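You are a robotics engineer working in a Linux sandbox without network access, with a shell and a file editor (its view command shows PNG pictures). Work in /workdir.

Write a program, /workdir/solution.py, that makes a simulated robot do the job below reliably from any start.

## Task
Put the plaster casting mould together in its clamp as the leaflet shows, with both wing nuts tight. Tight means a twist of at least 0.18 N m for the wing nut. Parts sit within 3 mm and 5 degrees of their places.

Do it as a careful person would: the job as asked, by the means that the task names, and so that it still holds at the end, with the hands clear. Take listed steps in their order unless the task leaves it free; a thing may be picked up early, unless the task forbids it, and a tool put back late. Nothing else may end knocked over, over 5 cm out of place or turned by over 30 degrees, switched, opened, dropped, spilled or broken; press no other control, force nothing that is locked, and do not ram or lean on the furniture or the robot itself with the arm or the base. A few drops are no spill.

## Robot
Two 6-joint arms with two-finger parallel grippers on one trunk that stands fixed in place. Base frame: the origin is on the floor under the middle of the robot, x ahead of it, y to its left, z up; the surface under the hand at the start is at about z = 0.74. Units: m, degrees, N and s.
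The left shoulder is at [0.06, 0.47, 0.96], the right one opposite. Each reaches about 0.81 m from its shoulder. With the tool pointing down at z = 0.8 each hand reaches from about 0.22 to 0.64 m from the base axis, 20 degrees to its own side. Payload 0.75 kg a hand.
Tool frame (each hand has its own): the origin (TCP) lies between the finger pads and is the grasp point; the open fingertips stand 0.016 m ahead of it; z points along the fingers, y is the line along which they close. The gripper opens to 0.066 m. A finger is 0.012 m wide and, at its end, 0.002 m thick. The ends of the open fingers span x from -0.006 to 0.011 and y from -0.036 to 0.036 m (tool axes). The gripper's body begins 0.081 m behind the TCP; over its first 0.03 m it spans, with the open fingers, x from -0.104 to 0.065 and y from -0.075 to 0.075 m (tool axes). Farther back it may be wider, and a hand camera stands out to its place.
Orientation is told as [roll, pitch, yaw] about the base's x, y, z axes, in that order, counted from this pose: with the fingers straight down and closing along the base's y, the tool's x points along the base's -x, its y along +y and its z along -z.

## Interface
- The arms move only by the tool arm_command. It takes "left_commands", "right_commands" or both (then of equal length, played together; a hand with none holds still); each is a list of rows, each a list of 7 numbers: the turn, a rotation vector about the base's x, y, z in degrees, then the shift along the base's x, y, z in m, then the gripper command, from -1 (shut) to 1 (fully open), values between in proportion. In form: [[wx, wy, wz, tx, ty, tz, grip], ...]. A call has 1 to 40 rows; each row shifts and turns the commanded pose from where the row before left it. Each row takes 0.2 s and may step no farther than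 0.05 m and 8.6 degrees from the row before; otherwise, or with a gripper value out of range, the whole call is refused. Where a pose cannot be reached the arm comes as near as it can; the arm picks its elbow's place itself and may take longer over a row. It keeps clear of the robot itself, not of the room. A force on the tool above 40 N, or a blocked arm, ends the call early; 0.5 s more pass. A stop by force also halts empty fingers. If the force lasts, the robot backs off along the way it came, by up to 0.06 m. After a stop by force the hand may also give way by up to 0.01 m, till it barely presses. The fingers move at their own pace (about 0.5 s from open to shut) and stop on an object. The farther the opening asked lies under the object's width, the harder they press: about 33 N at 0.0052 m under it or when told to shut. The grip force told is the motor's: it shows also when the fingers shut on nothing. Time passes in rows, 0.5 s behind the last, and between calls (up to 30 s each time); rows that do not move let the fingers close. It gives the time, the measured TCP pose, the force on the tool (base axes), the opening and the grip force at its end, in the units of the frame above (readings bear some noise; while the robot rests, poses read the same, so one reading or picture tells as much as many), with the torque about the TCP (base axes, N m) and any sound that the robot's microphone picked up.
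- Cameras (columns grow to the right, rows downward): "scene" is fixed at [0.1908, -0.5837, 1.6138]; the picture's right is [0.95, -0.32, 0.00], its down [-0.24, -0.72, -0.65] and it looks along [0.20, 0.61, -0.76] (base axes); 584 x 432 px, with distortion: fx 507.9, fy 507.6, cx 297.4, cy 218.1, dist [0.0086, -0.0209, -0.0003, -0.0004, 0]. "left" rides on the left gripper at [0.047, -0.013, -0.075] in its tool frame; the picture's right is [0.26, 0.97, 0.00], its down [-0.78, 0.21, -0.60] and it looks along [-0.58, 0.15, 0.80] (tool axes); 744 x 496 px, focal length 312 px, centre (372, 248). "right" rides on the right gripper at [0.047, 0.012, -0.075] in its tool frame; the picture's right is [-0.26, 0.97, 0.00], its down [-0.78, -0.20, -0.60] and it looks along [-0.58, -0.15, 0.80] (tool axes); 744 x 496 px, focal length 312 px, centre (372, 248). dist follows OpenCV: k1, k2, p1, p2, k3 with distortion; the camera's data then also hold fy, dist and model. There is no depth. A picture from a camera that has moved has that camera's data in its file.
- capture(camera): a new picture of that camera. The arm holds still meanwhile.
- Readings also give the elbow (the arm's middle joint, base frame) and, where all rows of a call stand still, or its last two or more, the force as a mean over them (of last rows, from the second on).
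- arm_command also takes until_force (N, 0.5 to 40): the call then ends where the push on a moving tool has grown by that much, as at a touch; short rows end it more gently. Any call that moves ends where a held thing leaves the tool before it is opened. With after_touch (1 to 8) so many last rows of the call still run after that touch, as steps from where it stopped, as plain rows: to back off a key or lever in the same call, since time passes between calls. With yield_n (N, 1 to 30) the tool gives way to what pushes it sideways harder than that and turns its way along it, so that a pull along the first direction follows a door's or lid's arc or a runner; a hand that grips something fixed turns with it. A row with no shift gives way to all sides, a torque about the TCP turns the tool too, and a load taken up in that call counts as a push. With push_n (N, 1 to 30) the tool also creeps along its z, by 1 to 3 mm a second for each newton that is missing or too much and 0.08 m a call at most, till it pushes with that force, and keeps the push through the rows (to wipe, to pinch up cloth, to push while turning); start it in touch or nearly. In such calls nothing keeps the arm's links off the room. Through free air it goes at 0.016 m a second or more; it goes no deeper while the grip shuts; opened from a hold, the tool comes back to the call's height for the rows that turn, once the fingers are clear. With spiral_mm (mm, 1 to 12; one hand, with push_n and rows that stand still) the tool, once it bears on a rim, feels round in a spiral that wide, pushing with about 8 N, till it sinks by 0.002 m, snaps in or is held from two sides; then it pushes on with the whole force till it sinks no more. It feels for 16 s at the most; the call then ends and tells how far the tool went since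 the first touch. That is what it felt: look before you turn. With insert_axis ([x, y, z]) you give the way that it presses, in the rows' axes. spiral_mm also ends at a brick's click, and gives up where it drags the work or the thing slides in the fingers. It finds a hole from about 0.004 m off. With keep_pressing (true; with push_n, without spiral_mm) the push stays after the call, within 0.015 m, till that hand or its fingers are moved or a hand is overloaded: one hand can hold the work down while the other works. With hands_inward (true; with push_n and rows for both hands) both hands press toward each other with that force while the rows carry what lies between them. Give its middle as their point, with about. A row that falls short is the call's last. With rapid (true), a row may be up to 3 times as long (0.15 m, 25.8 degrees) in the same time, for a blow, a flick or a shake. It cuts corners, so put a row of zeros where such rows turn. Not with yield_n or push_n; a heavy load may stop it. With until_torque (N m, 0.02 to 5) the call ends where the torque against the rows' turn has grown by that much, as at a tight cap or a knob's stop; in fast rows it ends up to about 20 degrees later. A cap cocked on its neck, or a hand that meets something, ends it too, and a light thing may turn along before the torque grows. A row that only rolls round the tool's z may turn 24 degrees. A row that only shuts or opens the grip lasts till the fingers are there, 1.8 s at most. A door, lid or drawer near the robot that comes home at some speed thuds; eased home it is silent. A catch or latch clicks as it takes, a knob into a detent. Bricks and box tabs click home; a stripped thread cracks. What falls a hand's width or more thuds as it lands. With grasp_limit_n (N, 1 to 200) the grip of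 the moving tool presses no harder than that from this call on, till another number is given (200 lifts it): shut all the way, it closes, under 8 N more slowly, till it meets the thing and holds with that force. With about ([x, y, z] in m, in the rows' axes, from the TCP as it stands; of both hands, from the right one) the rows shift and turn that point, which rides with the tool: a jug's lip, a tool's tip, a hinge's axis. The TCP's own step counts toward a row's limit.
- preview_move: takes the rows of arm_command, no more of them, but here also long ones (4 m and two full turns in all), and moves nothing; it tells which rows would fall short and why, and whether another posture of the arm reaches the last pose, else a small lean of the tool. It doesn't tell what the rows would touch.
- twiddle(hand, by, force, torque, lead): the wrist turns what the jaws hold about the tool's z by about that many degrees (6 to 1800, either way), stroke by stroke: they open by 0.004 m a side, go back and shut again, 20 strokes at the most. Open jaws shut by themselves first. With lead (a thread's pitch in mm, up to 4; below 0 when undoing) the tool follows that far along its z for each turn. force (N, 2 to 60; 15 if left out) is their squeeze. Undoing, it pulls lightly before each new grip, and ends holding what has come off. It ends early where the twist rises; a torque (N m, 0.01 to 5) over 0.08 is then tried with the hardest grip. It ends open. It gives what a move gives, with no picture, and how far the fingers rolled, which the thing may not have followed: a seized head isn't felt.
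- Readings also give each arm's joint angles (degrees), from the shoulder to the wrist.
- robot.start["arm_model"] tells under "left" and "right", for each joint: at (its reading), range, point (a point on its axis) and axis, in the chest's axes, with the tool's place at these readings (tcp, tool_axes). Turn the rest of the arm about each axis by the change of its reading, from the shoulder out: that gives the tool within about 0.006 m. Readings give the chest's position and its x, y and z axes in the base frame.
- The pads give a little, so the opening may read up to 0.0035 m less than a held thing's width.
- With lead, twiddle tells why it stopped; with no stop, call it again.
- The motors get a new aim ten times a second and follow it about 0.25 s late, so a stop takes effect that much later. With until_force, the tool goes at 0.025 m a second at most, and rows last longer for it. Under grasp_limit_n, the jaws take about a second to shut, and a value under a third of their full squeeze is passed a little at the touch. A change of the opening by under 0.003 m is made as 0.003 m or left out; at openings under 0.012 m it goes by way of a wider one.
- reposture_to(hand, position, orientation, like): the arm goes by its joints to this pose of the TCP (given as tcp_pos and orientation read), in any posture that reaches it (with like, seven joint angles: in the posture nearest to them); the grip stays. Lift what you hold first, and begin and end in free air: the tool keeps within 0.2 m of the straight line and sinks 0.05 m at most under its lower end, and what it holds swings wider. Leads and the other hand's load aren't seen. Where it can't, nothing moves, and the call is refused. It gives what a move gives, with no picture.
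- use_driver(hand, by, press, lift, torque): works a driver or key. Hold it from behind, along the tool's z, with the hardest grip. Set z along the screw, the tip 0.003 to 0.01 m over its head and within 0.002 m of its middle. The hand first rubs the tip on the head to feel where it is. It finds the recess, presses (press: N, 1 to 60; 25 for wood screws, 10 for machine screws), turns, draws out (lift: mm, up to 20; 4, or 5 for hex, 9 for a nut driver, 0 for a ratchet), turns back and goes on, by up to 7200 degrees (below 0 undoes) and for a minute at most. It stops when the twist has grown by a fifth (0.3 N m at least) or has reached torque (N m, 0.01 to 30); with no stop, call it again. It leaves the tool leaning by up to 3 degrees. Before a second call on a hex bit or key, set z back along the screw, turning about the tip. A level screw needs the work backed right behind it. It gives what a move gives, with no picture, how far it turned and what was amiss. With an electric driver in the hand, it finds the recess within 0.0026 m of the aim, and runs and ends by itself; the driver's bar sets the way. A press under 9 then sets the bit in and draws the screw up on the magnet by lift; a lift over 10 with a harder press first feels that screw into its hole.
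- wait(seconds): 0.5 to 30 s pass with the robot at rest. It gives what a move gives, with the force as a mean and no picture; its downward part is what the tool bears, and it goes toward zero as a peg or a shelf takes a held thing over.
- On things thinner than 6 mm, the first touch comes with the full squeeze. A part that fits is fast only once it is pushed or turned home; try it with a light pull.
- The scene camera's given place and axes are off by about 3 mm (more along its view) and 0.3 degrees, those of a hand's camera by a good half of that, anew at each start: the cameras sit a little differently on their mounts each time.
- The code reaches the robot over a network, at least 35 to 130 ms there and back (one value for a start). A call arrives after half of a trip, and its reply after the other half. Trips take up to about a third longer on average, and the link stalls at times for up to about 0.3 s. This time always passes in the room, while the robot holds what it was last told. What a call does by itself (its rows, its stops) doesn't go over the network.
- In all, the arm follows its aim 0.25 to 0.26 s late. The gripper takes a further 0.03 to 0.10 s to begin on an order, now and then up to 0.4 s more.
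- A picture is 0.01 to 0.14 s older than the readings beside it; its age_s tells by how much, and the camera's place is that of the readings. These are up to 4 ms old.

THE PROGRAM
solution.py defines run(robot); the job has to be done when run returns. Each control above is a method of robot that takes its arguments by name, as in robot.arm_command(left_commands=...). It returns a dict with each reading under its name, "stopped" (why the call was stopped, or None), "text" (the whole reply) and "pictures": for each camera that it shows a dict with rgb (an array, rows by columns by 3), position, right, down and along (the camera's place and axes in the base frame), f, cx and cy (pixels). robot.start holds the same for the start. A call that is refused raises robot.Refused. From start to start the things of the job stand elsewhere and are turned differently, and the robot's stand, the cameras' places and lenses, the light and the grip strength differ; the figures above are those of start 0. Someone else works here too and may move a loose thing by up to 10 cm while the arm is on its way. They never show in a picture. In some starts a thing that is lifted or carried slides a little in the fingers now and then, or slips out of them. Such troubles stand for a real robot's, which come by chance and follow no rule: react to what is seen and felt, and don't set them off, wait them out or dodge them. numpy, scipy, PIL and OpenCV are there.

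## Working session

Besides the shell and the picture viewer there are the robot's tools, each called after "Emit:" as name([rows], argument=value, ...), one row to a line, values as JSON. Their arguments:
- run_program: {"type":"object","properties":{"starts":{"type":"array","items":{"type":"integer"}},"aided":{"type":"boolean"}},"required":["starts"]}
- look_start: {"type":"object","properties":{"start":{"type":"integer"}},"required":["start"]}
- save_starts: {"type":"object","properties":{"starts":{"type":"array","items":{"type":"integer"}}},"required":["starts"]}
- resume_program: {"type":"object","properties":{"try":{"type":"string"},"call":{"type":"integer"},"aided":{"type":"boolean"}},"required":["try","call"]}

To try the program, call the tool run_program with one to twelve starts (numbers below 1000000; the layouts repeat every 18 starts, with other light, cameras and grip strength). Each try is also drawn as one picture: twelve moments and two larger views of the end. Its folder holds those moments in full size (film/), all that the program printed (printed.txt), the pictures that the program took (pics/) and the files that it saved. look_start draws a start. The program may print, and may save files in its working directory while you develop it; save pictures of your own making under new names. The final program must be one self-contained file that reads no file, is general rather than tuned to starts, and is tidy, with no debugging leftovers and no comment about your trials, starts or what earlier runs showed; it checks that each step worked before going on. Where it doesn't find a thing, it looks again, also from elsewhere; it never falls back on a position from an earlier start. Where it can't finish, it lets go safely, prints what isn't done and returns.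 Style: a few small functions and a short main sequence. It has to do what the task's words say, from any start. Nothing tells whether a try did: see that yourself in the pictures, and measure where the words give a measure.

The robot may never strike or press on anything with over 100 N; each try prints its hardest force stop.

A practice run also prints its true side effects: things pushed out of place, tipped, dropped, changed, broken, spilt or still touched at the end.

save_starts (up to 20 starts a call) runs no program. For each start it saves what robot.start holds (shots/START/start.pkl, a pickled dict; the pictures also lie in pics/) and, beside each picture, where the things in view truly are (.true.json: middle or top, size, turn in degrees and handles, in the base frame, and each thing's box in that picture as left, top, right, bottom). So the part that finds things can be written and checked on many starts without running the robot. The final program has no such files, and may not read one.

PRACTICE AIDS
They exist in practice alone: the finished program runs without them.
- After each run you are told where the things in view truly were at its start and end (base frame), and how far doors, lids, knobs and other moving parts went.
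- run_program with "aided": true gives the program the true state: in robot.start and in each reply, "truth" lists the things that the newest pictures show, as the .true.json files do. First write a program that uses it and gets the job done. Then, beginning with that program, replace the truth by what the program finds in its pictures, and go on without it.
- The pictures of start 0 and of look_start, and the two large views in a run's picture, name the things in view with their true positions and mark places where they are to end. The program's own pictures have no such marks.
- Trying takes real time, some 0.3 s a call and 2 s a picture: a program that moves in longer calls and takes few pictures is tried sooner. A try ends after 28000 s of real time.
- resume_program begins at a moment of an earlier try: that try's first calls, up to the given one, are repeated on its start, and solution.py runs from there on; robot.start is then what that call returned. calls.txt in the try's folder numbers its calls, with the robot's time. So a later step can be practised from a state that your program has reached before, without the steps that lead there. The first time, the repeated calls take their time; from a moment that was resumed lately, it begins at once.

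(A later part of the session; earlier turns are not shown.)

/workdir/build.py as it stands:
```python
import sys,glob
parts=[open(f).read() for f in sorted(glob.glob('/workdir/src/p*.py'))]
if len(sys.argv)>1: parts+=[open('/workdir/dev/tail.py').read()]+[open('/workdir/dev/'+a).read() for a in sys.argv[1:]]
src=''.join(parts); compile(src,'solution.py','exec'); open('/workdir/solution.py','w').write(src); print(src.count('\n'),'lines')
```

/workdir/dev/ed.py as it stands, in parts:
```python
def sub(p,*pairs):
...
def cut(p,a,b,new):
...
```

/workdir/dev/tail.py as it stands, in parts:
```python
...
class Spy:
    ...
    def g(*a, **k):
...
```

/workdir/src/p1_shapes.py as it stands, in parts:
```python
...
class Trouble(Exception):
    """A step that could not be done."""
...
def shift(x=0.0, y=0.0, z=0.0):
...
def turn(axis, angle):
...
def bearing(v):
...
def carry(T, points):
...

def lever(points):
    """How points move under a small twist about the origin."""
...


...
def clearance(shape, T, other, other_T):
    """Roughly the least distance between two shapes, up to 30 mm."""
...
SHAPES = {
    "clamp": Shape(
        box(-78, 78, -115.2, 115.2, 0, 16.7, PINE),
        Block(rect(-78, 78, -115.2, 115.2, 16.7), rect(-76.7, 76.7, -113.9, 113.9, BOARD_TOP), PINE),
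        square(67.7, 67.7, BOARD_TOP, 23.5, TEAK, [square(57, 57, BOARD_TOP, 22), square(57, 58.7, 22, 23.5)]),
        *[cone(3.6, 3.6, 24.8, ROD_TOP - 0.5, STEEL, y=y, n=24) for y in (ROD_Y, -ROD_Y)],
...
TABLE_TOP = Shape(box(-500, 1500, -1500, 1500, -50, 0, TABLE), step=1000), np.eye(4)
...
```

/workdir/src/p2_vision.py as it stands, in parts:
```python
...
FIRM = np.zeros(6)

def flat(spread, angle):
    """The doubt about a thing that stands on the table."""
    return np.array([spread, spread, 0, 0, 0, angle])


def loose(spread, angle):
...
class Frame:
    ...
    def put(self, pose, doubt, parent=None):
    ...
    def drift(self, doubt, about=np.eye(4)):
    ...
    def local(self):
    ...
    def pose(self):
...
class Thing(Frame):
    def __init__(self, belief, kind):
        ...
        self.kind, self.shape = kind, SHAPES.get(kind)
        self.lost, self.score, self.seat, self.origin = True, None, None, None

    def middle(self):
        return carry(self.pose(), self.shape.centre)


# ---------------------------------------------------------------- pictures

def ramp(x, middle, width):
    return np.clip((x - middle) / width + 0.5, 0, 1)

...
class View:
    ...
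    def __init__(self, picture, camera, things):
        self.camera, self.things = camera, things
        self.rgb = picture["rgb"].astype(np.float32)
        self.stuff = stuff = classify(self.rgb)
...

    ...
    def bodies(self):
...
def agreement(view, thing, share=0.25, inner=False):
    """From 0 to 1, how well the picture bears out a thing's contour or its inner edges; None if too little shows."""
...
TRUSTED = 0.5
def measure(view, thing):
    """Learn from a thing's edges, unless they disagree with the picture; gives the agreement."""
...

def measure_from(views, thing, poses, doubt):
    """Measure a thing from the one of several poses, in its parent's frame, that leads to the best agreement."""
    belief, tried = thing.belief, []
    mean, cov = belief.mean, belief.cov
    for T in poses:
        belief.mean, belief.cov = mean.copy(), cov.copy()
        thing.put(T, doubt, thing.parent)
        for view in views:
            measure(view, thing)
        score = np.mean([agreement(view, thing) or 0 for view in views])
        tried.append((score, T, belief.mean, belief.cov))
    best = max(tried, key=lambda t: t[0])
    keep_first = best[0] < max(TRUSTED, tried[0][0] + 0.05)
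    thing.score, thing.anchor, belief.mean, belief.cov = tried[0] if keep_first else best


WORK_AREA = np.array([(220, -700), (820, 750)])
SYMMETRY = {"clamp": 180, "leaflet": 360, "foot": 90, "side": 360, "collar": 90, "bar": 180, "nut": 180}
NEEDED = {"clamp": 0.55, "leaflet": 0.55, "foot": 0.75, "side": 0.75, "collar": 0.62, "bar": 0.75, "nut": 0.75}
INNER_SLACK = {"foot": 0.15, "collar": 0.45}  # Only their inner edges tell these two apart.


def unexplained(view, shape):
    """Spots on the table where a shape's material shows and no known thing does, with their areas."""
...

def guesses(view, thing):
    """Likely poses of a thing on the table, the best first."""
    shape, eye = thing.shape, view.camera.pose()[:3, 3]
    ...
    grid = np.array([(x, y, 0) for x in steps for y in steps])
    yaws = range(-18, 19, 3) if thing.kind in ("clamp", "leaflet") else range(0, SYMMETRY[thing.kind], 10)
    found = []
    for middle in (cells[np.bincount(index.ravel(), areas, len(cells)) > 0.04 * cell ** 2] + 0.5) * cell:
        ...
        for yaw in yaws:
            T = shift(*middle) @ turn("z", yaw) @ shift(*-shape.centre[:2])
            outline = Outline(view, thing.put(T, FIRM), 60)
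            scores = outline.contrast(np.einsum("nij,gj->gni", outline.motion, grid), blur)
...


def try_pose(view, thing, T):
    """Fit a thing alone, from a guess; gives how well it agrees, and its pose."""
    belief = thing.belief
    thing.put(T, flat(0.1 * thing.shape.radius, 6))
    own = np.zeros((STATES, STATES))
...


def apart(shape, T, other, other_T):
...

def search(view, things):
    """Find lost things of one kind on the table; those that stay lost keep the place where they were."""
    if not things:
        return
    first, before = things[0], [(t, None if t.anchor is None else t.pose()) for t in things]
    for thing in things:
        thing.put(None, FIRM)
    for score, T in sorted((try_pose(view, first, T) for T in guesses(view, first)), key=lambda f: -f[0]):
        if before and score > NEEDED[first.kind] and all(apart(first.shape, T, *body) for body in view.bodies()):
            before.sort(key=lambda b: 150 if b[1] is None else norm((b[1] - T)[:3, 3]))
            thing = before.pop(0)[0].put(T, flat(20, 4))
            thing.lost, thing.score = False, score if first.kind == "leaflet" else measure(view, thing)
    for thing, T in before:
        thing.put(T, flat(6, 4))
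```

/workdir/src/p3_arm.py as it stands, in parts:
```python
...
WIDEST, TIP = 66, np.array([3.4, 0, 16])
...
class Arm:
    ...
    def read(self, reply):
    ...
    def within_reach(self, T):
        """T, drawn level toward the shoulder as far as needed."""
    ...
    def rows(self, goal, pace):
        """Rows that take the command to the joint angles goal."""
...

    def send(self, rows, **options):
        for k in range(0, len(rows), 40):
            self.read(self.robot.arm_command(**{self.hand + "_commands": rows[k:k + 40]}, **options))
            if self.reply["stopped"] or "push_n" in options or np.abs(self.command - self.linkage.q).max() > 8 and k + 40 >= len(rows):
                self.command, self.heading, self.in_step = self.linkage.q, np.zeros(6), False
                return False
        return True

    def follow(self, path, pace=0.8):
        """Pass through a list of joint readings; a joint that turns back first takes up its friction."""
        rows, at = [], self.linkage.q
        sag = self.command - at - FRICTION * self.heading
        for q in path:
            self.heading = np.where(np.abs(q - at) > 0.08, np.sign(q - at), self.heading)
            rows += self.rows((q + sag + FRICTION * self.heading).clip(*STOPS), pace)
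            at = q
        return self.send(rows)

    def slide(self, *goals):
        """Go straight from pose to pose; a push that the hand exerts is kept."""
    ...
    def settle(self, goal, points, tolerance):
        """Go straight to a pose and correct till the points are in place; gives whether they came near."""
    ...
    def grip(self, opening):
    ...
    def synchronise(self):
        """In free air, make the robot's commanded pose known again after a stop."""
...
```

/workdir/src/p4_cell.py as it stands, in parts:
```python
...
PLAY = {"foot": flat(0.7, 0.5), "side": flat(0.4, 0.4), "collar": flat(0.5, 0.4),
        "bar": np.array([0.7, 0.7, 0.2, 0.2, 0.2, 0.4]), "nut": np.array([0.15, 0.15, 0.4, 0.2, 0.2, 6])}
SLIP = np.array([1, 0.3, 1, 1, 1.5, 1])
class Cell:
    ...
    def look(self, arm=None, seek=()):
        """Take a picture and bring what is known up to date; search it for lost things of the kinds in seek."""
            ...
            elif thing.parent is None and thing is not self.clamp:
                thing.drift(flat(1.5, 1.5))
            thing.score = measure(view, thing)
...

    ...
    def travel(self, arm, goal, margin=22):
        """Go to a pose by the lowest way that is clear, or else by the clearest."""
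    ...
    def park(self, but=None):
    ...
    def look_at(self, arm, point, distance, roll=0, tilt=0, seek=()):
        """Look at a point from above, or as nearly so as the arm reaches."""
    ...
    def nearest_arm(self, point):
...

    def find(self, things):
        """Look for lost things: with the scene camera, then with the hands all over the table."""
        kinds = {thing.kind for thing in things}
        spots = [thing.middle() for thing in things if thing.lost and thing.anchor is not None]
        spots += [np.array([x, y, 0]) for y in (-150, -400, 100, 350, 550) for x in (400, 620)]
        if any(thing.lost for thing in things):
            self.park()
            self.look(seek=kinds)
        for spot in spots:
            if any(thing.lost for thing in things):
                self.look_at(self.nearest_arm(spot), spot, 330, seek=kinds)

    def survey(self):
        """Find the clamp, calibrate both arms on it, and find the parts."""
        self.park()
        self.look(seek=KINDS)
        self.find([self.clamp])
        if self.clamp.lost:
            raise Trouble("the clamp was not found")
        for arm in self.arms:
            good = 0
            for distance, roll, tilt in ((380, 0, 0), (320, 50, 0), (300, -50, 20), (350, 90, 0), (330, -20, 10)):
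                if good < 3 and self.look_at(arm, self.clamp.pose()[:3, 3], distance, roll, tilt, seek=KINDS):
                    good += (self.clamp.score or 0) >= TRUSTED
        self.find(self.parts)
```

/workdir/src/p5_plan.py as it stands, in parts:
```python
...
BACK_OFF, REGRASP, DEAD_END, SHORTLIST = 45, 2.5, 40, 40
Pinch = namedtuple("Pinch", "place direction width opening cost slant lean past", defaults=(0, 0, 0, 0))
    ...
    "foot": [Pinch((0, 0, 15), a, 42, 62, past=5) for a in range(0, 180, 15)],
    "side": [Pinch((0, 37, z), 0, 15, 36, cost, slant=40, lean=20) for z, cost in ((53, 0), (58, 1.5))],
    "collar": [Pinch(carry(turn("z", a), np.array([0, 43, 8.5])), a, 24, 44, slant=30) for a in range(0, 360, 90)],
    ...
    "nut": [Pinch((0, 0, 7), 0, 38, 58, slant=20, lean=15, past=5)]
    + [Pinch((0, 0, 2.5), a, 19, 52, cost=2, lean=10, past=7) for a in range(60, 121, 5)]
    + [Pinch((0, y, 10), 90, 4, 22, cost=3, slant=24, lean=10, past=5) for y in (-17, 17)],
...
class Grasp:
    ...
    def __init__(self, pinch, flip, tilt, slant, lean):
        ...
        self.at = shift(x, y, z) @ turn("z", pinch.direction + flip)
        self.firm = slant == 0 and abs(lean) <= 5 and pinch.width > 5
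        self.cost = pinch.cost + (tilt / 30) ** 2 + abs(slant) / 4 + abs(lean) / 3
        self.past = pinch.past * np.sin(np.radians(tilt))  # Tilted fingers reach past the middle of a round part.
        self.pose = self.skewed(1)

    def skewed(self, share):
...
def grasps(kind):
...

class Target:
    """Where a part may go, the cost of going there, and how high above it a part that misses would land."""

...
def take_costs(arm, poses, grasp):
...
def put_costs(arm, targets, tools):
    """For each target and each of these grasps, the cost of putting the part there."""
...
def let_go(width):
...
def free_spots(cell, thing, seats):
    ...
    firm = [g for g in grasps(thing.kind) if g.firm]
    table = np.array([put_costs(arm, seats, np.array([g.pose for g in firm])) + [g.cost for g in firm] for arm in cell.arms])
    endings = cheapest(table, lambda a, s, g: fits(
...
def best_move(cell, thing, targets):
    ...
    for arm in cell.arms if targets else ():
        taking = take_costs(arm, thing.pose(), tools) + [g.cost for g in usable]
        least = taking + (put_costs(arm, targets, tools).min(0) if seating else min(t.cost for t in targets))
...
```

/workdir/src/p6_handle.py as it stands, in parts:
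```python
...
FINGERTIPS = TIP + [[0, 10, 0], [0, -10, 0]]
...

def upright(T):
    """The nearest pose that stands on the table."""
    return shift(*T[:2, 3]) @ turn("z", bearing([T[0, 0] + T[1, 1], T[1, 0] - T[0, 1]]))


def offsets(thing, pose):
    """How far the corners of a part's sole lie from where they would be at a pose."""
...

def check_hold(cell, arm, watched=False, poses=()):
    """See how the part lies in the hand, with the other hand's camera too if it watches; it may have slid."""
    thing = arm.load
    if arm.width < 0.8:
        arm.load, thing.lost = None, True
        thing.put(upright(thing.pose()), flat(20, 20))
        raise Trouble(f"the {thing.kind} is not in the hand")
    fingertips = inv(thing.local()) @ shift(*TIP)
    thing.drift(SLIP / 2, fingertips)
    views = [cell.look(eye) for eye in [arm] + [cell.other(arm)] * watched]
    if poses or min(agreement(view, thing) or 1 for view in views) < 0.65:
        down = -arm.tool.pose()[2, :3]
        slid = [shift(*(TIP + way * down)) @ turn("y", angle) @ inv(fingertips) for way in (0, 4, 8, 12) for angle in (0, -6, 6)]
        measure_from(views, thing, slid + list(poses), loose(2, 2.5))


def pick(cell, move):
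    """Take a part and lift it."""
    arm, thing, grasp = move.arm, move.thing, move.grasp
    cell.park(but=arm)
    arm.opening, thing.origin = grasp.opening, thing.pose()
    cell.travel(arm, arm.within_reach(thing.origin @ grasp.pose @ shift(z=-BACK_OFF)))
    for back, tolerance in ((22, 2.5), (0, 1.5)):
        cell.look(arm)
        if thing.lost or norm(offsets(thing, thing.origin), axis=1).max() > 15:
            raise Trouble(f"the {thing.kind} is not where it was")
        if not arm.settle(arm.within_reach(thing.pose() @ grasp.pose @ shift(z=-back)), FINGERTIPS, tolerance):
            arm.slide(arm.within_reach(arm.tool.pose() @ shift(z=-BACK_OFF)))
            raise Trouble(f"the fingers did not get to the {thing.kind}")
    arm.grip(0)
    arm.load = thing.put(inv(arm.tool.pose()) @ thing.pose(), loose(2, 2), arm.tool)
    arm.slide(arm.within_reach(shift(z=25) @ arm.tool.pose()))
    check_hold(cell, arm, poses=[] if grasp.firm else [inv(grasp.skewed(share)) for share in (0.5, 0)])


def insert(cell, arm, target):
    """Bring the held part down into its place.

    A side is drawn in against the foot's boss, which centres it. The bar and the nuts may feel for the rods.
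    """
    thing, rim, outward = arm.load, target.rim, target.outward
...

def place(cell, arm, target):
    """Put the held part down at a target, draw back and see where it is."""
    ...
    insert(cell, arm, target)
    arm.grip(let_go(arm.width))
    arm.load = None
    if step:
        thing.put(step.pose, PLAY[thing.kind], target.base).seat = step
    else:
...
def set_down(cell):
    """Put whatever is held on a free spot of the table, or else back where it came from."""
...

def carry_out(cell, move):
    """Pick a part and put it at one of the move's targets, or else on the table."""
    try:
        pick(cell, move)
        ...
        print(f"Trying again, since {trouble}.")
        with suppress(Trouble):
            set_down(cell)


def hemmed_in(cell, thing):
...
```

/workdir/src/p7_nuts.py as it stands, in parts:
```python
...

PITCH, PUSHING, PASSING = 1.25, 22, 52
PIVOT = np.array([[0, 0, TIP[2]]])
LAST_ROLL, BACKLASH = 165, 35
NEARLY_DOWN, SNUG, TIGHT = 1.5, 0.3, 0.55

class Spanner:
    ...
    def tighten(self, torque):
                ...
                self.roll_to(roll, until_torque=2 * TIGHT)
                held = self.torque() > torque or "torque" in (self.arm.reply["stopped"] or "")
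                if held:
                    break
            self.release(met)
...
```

```bash
cd /workdir/dev; cat > /tmp/p.py <<'EOF'
from ed import *
sub('src/p2_vision.py',
('''def flat(spread, angle):
    """The doubt about a thing that stands on the table."""
    return np.array([spread, spread, 0, 0, 0, angle])
''','''def tipped(T):
    return T[2, 2] < 0.5


def flat(spread, angle, T=np.eye(4)):
    """The doubt about a thing that rests on the table at T; one that has tipped over may lie askew."""
    return np.r_[spread * norm(T[:2, :3], axis=0), angle * (np.ones(3) if tipped(T) else np.array([0, 0, 1]))]
'''),
('''    def middle(self):
        return carry(self.pose(), self.shape.centre)
''','''    def middle(self):
        return carry(self.pose(), self.shape.centre)

    def lose(self):
        """It has fallen: it is somewhere below, and may have tipped over."""
        self.put(upright(self.pose()), flat(20, 20))
        self.lost, self.fell, self.seat = True, True, None
'''),
("self.lost, self.score, self.seat, self.origin = True, None, None, None","self.lost, self.fell, self.score, self.seat, self.origin = True, False, None, None, None"),
("        self.camera, self.things = camera, things\n","        self.camera, self.things, self.leads = camera, things, []\n"),
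)
cut('src/p2_vision.py','def measure_from(','WORK_AREA =','''def measure_from(views, thing, poses, doubt):
    """Measure a thing afresh from several poses in its parent's frame; keep a fit that agrees clearly better."""
    belief = thing.belief

    def outcome():
        return np.mean([agreement(view, thing) or 0 for view in views]), thing.anchor, belief.mean, belief.cov

    first, tried = outcome(), []
    for T in poses:
        belief.mean, belief.cov = first[2].copy(), first[3].copy()
        thing.put(T, doubt, thing.parent)
        for view in views:
            measure(view, thing)
        tried.append(outcome())
    best = max(tried + [first], key=lambda t: t[0])
    thing.score, thing.anchor, belief.mean, belief.cov = best if best[0] > max(TRUSTED, first[0] + 0.08) else first


''')
sub('src/p2_vision.py',
('''tell these two apart.
''','''tell these two apart.
FALLEN = {"side": [shift(z=44.8) @ turn("x", -90), shift(z=-15.5) @ turn("x", 84.9)], "nut": [shift(z=9.4) @ turn("y", 100.7)]}
Lead = namedtuple("Lead", "score kind place")
'''),
('''def guesses(view, thing):
    """Likely poses of a thing on the table, the best first."""''','''def guesses(view, thing, rest):
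    """Likely poses of a thing that rests on the table in a certain way, the best first."""'''),
('''    yaws = range(-18, 19, 3) if thing.kind in ("clamp", "leaflet") else range(0, SYMMETRY[thing.kind], 10)
''','''    yaws = range(0, 360 if tipped(rest) else SYMMETRY[thing.kind], 10)
    yaws = range(-18, 19, 3) if thing.kind in ("clamp", "leaflet") else yaws
'''),
("T = shift(*middle) @ turn(\"z\", yaw) @ shift(*-shape.centre[:2])\n            outline","T = shift(*middle) @ turn(\"z\", yaw) @ shift(*-carry(rest, shape.centre)[:2]) @ rest\n            outline"),
("flat(0.1 * thing.shape.radius, 6))","flat(0.1 * thing.shape.radius, 6, T))"),
)
cut('src/p2_vision.py','def search(',None,'''def search(view, things):
    """Find lost things of one kind on the table, and note near misses as leads.

    Those that stay lost keep the place where they were.
    """
    if not things:
        return
    first, before = things[0], [(t, None if t.anchor is None else t.pose()) for t in things]
    for thing in things:
        thing.put(None, FIRM)
    rests = [np.eye(4)] + FALLEN.get(first.kind, []) * any(thing.fell for thing in things)
    fits = [try_pose(view, first, T) for rest in rests for T in guesses(view, first, rest)]
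    for score, T in sorted(fits, key=lambda f: -f[0]):
        if before and all(apart(first.shape, T, *body) for body in view.bodies()):
            if score <= NEEDED[first.kind]:
                view.leads.append(Lead(score, first.kind, carry(T, first.shape.centre)))
                continue
            before.sort(key=lambda b: 150 if b[1] is None else norm((b[1] - T)[:3, 3]))
            thing = before.pop(0)[0].put(T, flat(20, 4, T))
            thing.lost, thing.score = False, score if first.kind == "leaflet" else measure(view, thing)
    for thing, T in before:
        thing.put(T, FIRM if T is None else flat(6, 4, T))
''')
sub('src/p1_shapes.py',('''def lever(points):''','''def upright(T):
    """The nearest pose that stands on the table."""
    return shift(*T[:2, 3]) @ turn("z", bearing([T[0, 0] + T[1, 1], T[1, 0] - T[0, 1]]))


def lever(points):'''))
cut('src/p6_handle.py','def upright(','def offsets(','')
cut('src/p3_arm.py','    def send(','    def follow(','''    def send(self, rows, **options):
        """Play rows; gives whether the arm got through them."""
        for k in range(0, len(rows), 40):
            self.read(self.robot.arm_command(**{self.hand + "_commands": rows[k:k + 40]}, **options))
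            astray = k + 40 >= len(rows) and np.abs(self.command - self.linkage.q).max() > 8
            dropped = self.load and self.width < 0.8
            if self.reply["stopped"] or "push_n" in options or astray or dropped:
                self.command, self.heading, self.in_step = self.linkage.q, np.zeros(6), False
                if dropped:
                    thing, self.load = self.load, None
                    thing.lose()
                    raise Trouble(f"the {thing.kind} has slipped out of the hand")
                return False
        return True

''')
sub('src/p4_cell.py',("thing.drift(flat(1.5, 1.5))","thing.drift(flat(1.5, 1.5, thing.pose()))"))
cut('src/p4_cell.py','    def find(','    def survey(','''    def find(self, things):
        """Look for lost things with the scene camera, then with the hands: at any leads, and all over the table."""
        def missing():
            return {thing.kind for thing in things if thing.lost}

        def visits(lead):
            return sum(norm(lead.place - place) < 40 for place in visited)

        if not missing():
            return
        leads, visited = [Lead(0.7, t.kind, t.middle()) for t in things if t.lost and t.anchor is not None], []
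        leads += [Lead(0.36, None, np.array([x, y, 0])) for y in (-150, -400, 100, 350, 550) for x in (400, 620)]
        self.park()
        view = self.look(seek=missing())
        while missing() and len(visited) < 26:
            found = [thing.middle() for thing in self.parts if not thing.lost]
            leads = [lead for lead in leads + (view.leads if view else [])
                     if not lead.kind or lead.kind in missing() and all(norm(lead.place - p) > 25 for p in found)]
            lead = max(leads, key=lambda lead: lead.score - 0.2 * visits(lead))
            distance, roll = min(330, 170 + 1.5 * SHAPES[lead.kind or "clamp"].radius), (0, 70, -70)[visits(lead) % 3]
            view = self.look_at(self.nearest_arm(lead.place), lead.place, distance, roll, 10, missing())
            visited.append(lead.place)
        for thing in things:
            if thing.lost:
                thing.put(None, FIRM)

''')
sub('src/p5_plan.py',
('Pinch((0, 37, z), 0, 15, 36, cost','Pinch((0, 37, z), 0, 16, 36, cost'),
('Pinch((0, 0, 2.5), a, 19, 52, cost=2,','Pinch((0, 0, 2.5), a, 18, 52, cost=2,'),
('''        self.firm = slant == 0 and abs(lean) <= 5 and pinch.width > 5
''','''        self.firm = slant == 0 and abs(lean) <= 5 and pinch.width > 5
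        self.awkward = (max(0, abs(tilt) - 30) / 8) ** 2 + pinch.cost  # What it costs more to seat a part so.
'''),
("put_costs(arm, seats, np.array([g.pose for g in firm])) + [g.cost for g in firm] for arm in cell.arms])",
 "put_costs(arm, seats, np.array([g.pose for g in firm])) + [g.cost + g.awkward for g in firm]\n                      for arm in cell.arms])"),
("taking = take_costs(arm, thing.pose(), tools) + [g.cost for g in usable]","taking = take_costs(arm, thing.pose(), tools) + [g.cost + seating * g.awkward for g in usable]"),
('''class Target:''','''def discourage(kind, grasp):
    """Make grasps like one that has failed dearer."""
    for other in grasps(kind):
        other.cost += 1.5 * (other.width == grasp.width and abs(other.tilt - grasp.tilt) <= 10)


class Target:'''),
)
cut('src/p6_handle.py','def check_hold(','def place(','''def check_hold(cell, arm, watched=False, poses=()):
    """See how the part lies in the hand, with the other hand's camera too if it watches; it may have slid."""
    thing = arm.load
    fingertips = inv(thing.local()) @ shift(*TIP)
    thing.drift(SLIP / 2, fingertips)
    views = [cell.look(eye) for eye in [arm] + [cell.other(arm)] * watched]
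    if poses or min(agreement(view, thing) or 1 for view in views) < 0.65:
        tool, obstacles = arm.tool.pose(), cell.obstacles() + [TABLE_TOP]
        slid = [shift(*(TIP - way * tool[2, :3])) @ turn("y", angle) @ inv(fingertips)
                for way in (-3, 0, 4, 8, 12) for angle in (0, -6, 6)]
        slid = [T for T in slid if all(clearance(thing.shape, tool @ T, *obstacle) > -3 for obstacle in obstacles)]
        measure_from(views, thing, slid + list(poses), loose(2, 2.5))


def close_in(cell, arm, thing, tool):
    """Bring the open fingers round a part, to a pose in its frame; gives whether they got there."""
    thing.origin = thing.pose()
    cell.park(but=arm)
    cell.travel(arm, arm.within_reach(thing.origin @ tool @ shift(z=-BACK_OFF)))
    for back, tolerance in ((22, 2.5), (0, 1.5)):
        cell.look(arm)
        if thing.lost or norm(offsets(thing, thing.origin), axis=1).max() > 15:
            raise Trouble(f"the {thing.kind} is not where it was")
        if not arm.settle(arm.within_reach(thing.pose() @ tool @ shift(z=-back)), FINGERTIPS, tolerance):
            return False
    return True


def back_off(arm):
    arm.slide(arm.within_reach(arm.tool.pose() @ shift(z=-BACK_OFF)))


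def pick(cell, move):
    """Take a part and lift it."""
    arm, thing, grasp = move.arm, move.thing, move.grasp
    arm.opening = grasp.opening
    if close_in(cell, arm, thing, grasp.pose):
        arm.grip(0)
    if arm.opening or abs(arm.width - grasp.width) > 7 or arm.width < 0.8:
        arm.grip(grasp.opening)
        back_off(arm)
        cell.look(arm)
        discourage(thing.kind, grasp)
        raise Trouble(f"the fingers did not close on the {thing.kind} as they should")
    arm.load = thing.put(inv(arm.tool.pose()) @ thing.pose(), loose(2, 2), arm.tool)
    arm.slide(arm.within_reach(shift(z=25) @ arm.tool.pose()))
    check_hold(cell, arm, poses=[] if grasp.firm else [inv(grasp.skewed(share)) for share in (0.5, 0)])


def insert(cell, arm, target):
    """Bring the held part down into its place.

    A side is drawn in against the foot's boss, which centres it. The bar and the nuts may feel for the rods.
    """
    thing, rim, outward = arm.load, target.rim, target.outward
    entered = rim - 2.5

    def tool(height, outward=0):
        return target.pose(height, outward) @ inv(thing.local())

    def height():
        check_hold(cell, arm, watched=bool(target.step))
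        return offsets(thing, target.pose())[:, 2].mean()

    def aside():
        return norm(offsets(thing, target.pose())[:, :2].mean(0)) > 3 + outward / 2

    for attempt in range(5):
        for lift, tolerance in ((9, 2.5), (5, 1.1 if target.step and not outward else 2)):
            height()
            arm.settle(tool(rim + lift, outward), carry(thing.local(), thing.shape.sole), tolerance)
        hovering = arm.command
        arm.slide(tool(rim + 2, outward), tool(rim + 1, -outward / 2), tool(rim - 5, -outward / 2))
        if not target.step:
            return
        now = height()
        if now > max(1.5, rim - 6):
            circle = [turn("z", a) @ [2.5, 0, -2 - a / 60, 0] for a in range(0, 361, 45)]
            arm.slide(tool(now + 2), *[shift(*v[:3]) @ tool(now, -outward / 4) for v in circle], tool(now - 8))
            now = height()
        if now > entered and attempt and thing.kind in ("bar", "nut") and not aside():
            arm.send(arm.rows(arm.command, 1) * 2, push_n=5, spiral_mm=4, insert_axis=[0, 0, -1])
            now = height()
        if 2.5 < now < entered and not aside():
            arm.slide(tool(-5))
            now = height()
        if abs(now) < min(entered, 4.5) and not aside():
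            return
        arm.send(arm.rows(hovering, 0.3))
        arm.slide(shift(z=8) @ arm.tool.pose())
        arm.synchronise()
    raise Trouble(f"the {thing.kind} does not go into its place")


def check_seat(cell, arm, thing):
    """See with both cameras that a part has stayed in its seat; if not, it counts as loose again."""
    views = [cell.look(eye) for eye in (arm, cell.other(arm))]
    scores = [score for score in (agreement(view, thing) for view in views) if score is not None]
    if min(scores, default=1) < 0.7:
        seat = thing.local()
        nearby = [shift(z=z) @ seat for z in (0, 3, 6)]
        measure_from([view for view in views if agreement(view, thing) is not None], thing, nearby, loose(2.5, 3))
        if max(thing.score, *scores) < TRUSTED:
            thing.lose()
        elif norm(offsets(thing, thing.parent.pose() @ seat), axis=1).max() > 3.5 + 5 * (thing.kind == "nut"):
            thing.put(thing.pose(), loose(1, 1)).seat = None
        else:
            thing.put(seat, PLAY[thing.kind], thing.parent)


''')
sub('src/p6_handle.py',
('''    arm.grip(let_go(arm.width))
    arm.load = None
''','''    arm.load = None
    arm.grip(let_go(arm.width))
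'''),
('''    arm.slide(arm.within_reach(arm.tool.pose() @ shift(z=-BACK_OFF)))
    if step:
        check_seat(cell, arm, thing, target)''','''    back_off(arm)
    if step:
        check_seat(cell, arm, thing)'''),
('''        with suppress(Trouble):
            set_down(cell)

''','''        if move.arm.load:
            discourage(move.thing.kind, move.grasp)
        with suppress(Trouble):
            set_down(cell)
    cell.find([move.thing])

'''),
('''                carry_out(cell, move)
                cell.find([thing])
''','''                carry_out(cell, move)
'''),
)
sub('src/p7_nuts.py',
('''                held = self.torque() > torque or "torque" in (self.arm.reply["stopped"] or "")
                if held:
''','''                stopped = self.arm.reply["stopped"] or ""
                held = self.torque() > torque or "torque" in stopped or self.arm.width > PRISED
                if held or stopped:
'''),
("PITCH, PUSHING, PASSING = 1.25, 22, 52","PITCH, PUSHING, PRISED, PASSING = 1.25, 22, 26, 52"),
("NEARLY_DOWN, SNUG, TIGHT = 1.5, 0.3, 0.55","NEARLY_DOWN, SNUG, TIGHT = 1.5, 0.3, 0.5"),
)
EOF
PYTHONPATH=. python /tmp/p.py; cd ..; python build.py full.py; cat dev/t7.py
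```

```text
1635 lines
from lib import *
import os
OFF={'side':180,'bar':90,'nut':90}
if not os.path.exists('/tmp/fixed.pkl'):
    out={}
    for s in range(18):
        st=pickle.load(open(f'/workdir/shots/{s}/start.pkl','rb')); pic=st['pictures']['scene']; B=Belief()
        cam=Frame(B).put(camera_pose(pic),loose(3,.3)); things=[Thing(B,k) for k in ('clamp','leaflet')]; v=View(pic,cam,things)
        for t in things: search(v,[t])
        out[s]=[None if t.anchor is None else t.pose() for t in things]
    pickle.dump(out,open('/tmp/fixed.pkl','wb'))
FIX=pickle.load(open('/tmp/fixed.pkl','rb'))
def virtual(s):
    c=Cell(Replay())
    for t,T in zip(c.things,FIX[s]):
        if T is not None: t.put(T,FIRM); t.lost=False
    for k,x,y,a in truths(s):
        t=next(t for t in c.things if t.kind==k and t.lost); t.put(shift(x,y)@turn('z',a+OFF.get(k,0))@shift(*-t.shape.centre[:2]),FIRM); t.lost=False
    return c
FIX[15][0]=shift(535,100); FIX[1][0]=shift(580,50)
def desc(g): return 't%d'%abs(g.tilt)+('/s%d'%g.slant if g.slant else '')+('/l%d'%g.lean if g.lean else '')+('/hub' if g.width in (19,10) else '')+('/hi' if g.at[2,3]>57.9 and g.cost-(g.tilt/30)**2-abs(g.slant)/4-abs(g.lean)/3>1 else '')
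if __name__=='__main__':
  say=lambda *a:0
  for s in map(int,sys.argv[1:]):
    c=virtual(s); C=c.clamp.pose(); out=[]; t0=time.time()
    def carry_out(c,m):
        end=best_target(c,m.arm,m.thing,m.grasp.pose,m.grasp.width,m.targets)[1]; out.append('EARLY %s %s %.0f %s'%(m.thing.kind,m.arm.hand[0],m.cost,desc(m.grasp))); m.thing.put(end.pose(),FIRM)
    import lib; lib.carry_out=carry_out; fetch_early(c)
    for step in STEPS:
        for k in range(3):
            cand=[t for t in c.things if t.kind==step.kind and not t.seat]; places=seats(c,step)
            try: m=plan(c,cand,places)
            except Trouble: t=cand[0]; out.append(t.kind.upper()+'-FAIL'+str(t.middle().round())); t.put(step.pose,FIRM,places[0].base).seat=step; break
            t=m.thing; end=best_target(c,m.arm,t,m.grasp.pose,m.grasp.width,m.targets)[1]
            out.append('%s%s %s %.0f %s'%(t.kind[0],'' if end.step else '*',m.arm.hand[0],m.cost,desc(m.grasp))+(' L%d'%(2*end.cost) if end.step and end.cost else '')+(' M%d'%c.margin if c.margin<5 else ''))
            if end.step: t.put(step.pose,FIRM,end.base).seat=step; break
            t.put(end.pose(),FIRM)
    print(s,C[:2,3].round(),' | '.join(out),'%.0fs'%(time.time()-t0),flush=True)
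```

```bash
cd /workdir; ls; wc -l src/*.py; ls dev; ls runs | tail -20
```

```text
base.py
build.py
dev
mont.py
old
pics
runs
shots
solution.py
src
start0
survey.py
topview.py
  215 src/p1_shapes.py
  434 src/p2_vision.py
  193 src/p3_arm.py
  180 src/p4_cell.py
  166 src/p5_plan.py
  239 src/p6_handle.py
   95 src/p7_nuts.py
   26 src/p8_main.py
 1548 total
bundle.py
cmp.py
e1.py
e10.py
e11.py
e12.py
e13.py
e14.py
e2.py
e3.py
e4.py
e5.py
e6.py
e7.py
e8.py
e9.py
ed.py
ev.py
full.py
lib.py
log.py
relook.py
show.py
t1.py
t10.py
t11.py
t12.py
t13.py
t14.py
t15.py
t16.py
t2.py
t3.py
t4.py
t5.py
t6.py
t7.py
t8.py
t9.py
tail.py
tr.py
024_start29
024_start30
024_start32
024_start33
024_start34
025_start19
025_start21
025_start22
025_start24
025_start25
025_start30
025_start32
025_start34
026_start22
027_start22
028_start22
029_start22
030_start22
031_start22
032_start22
```

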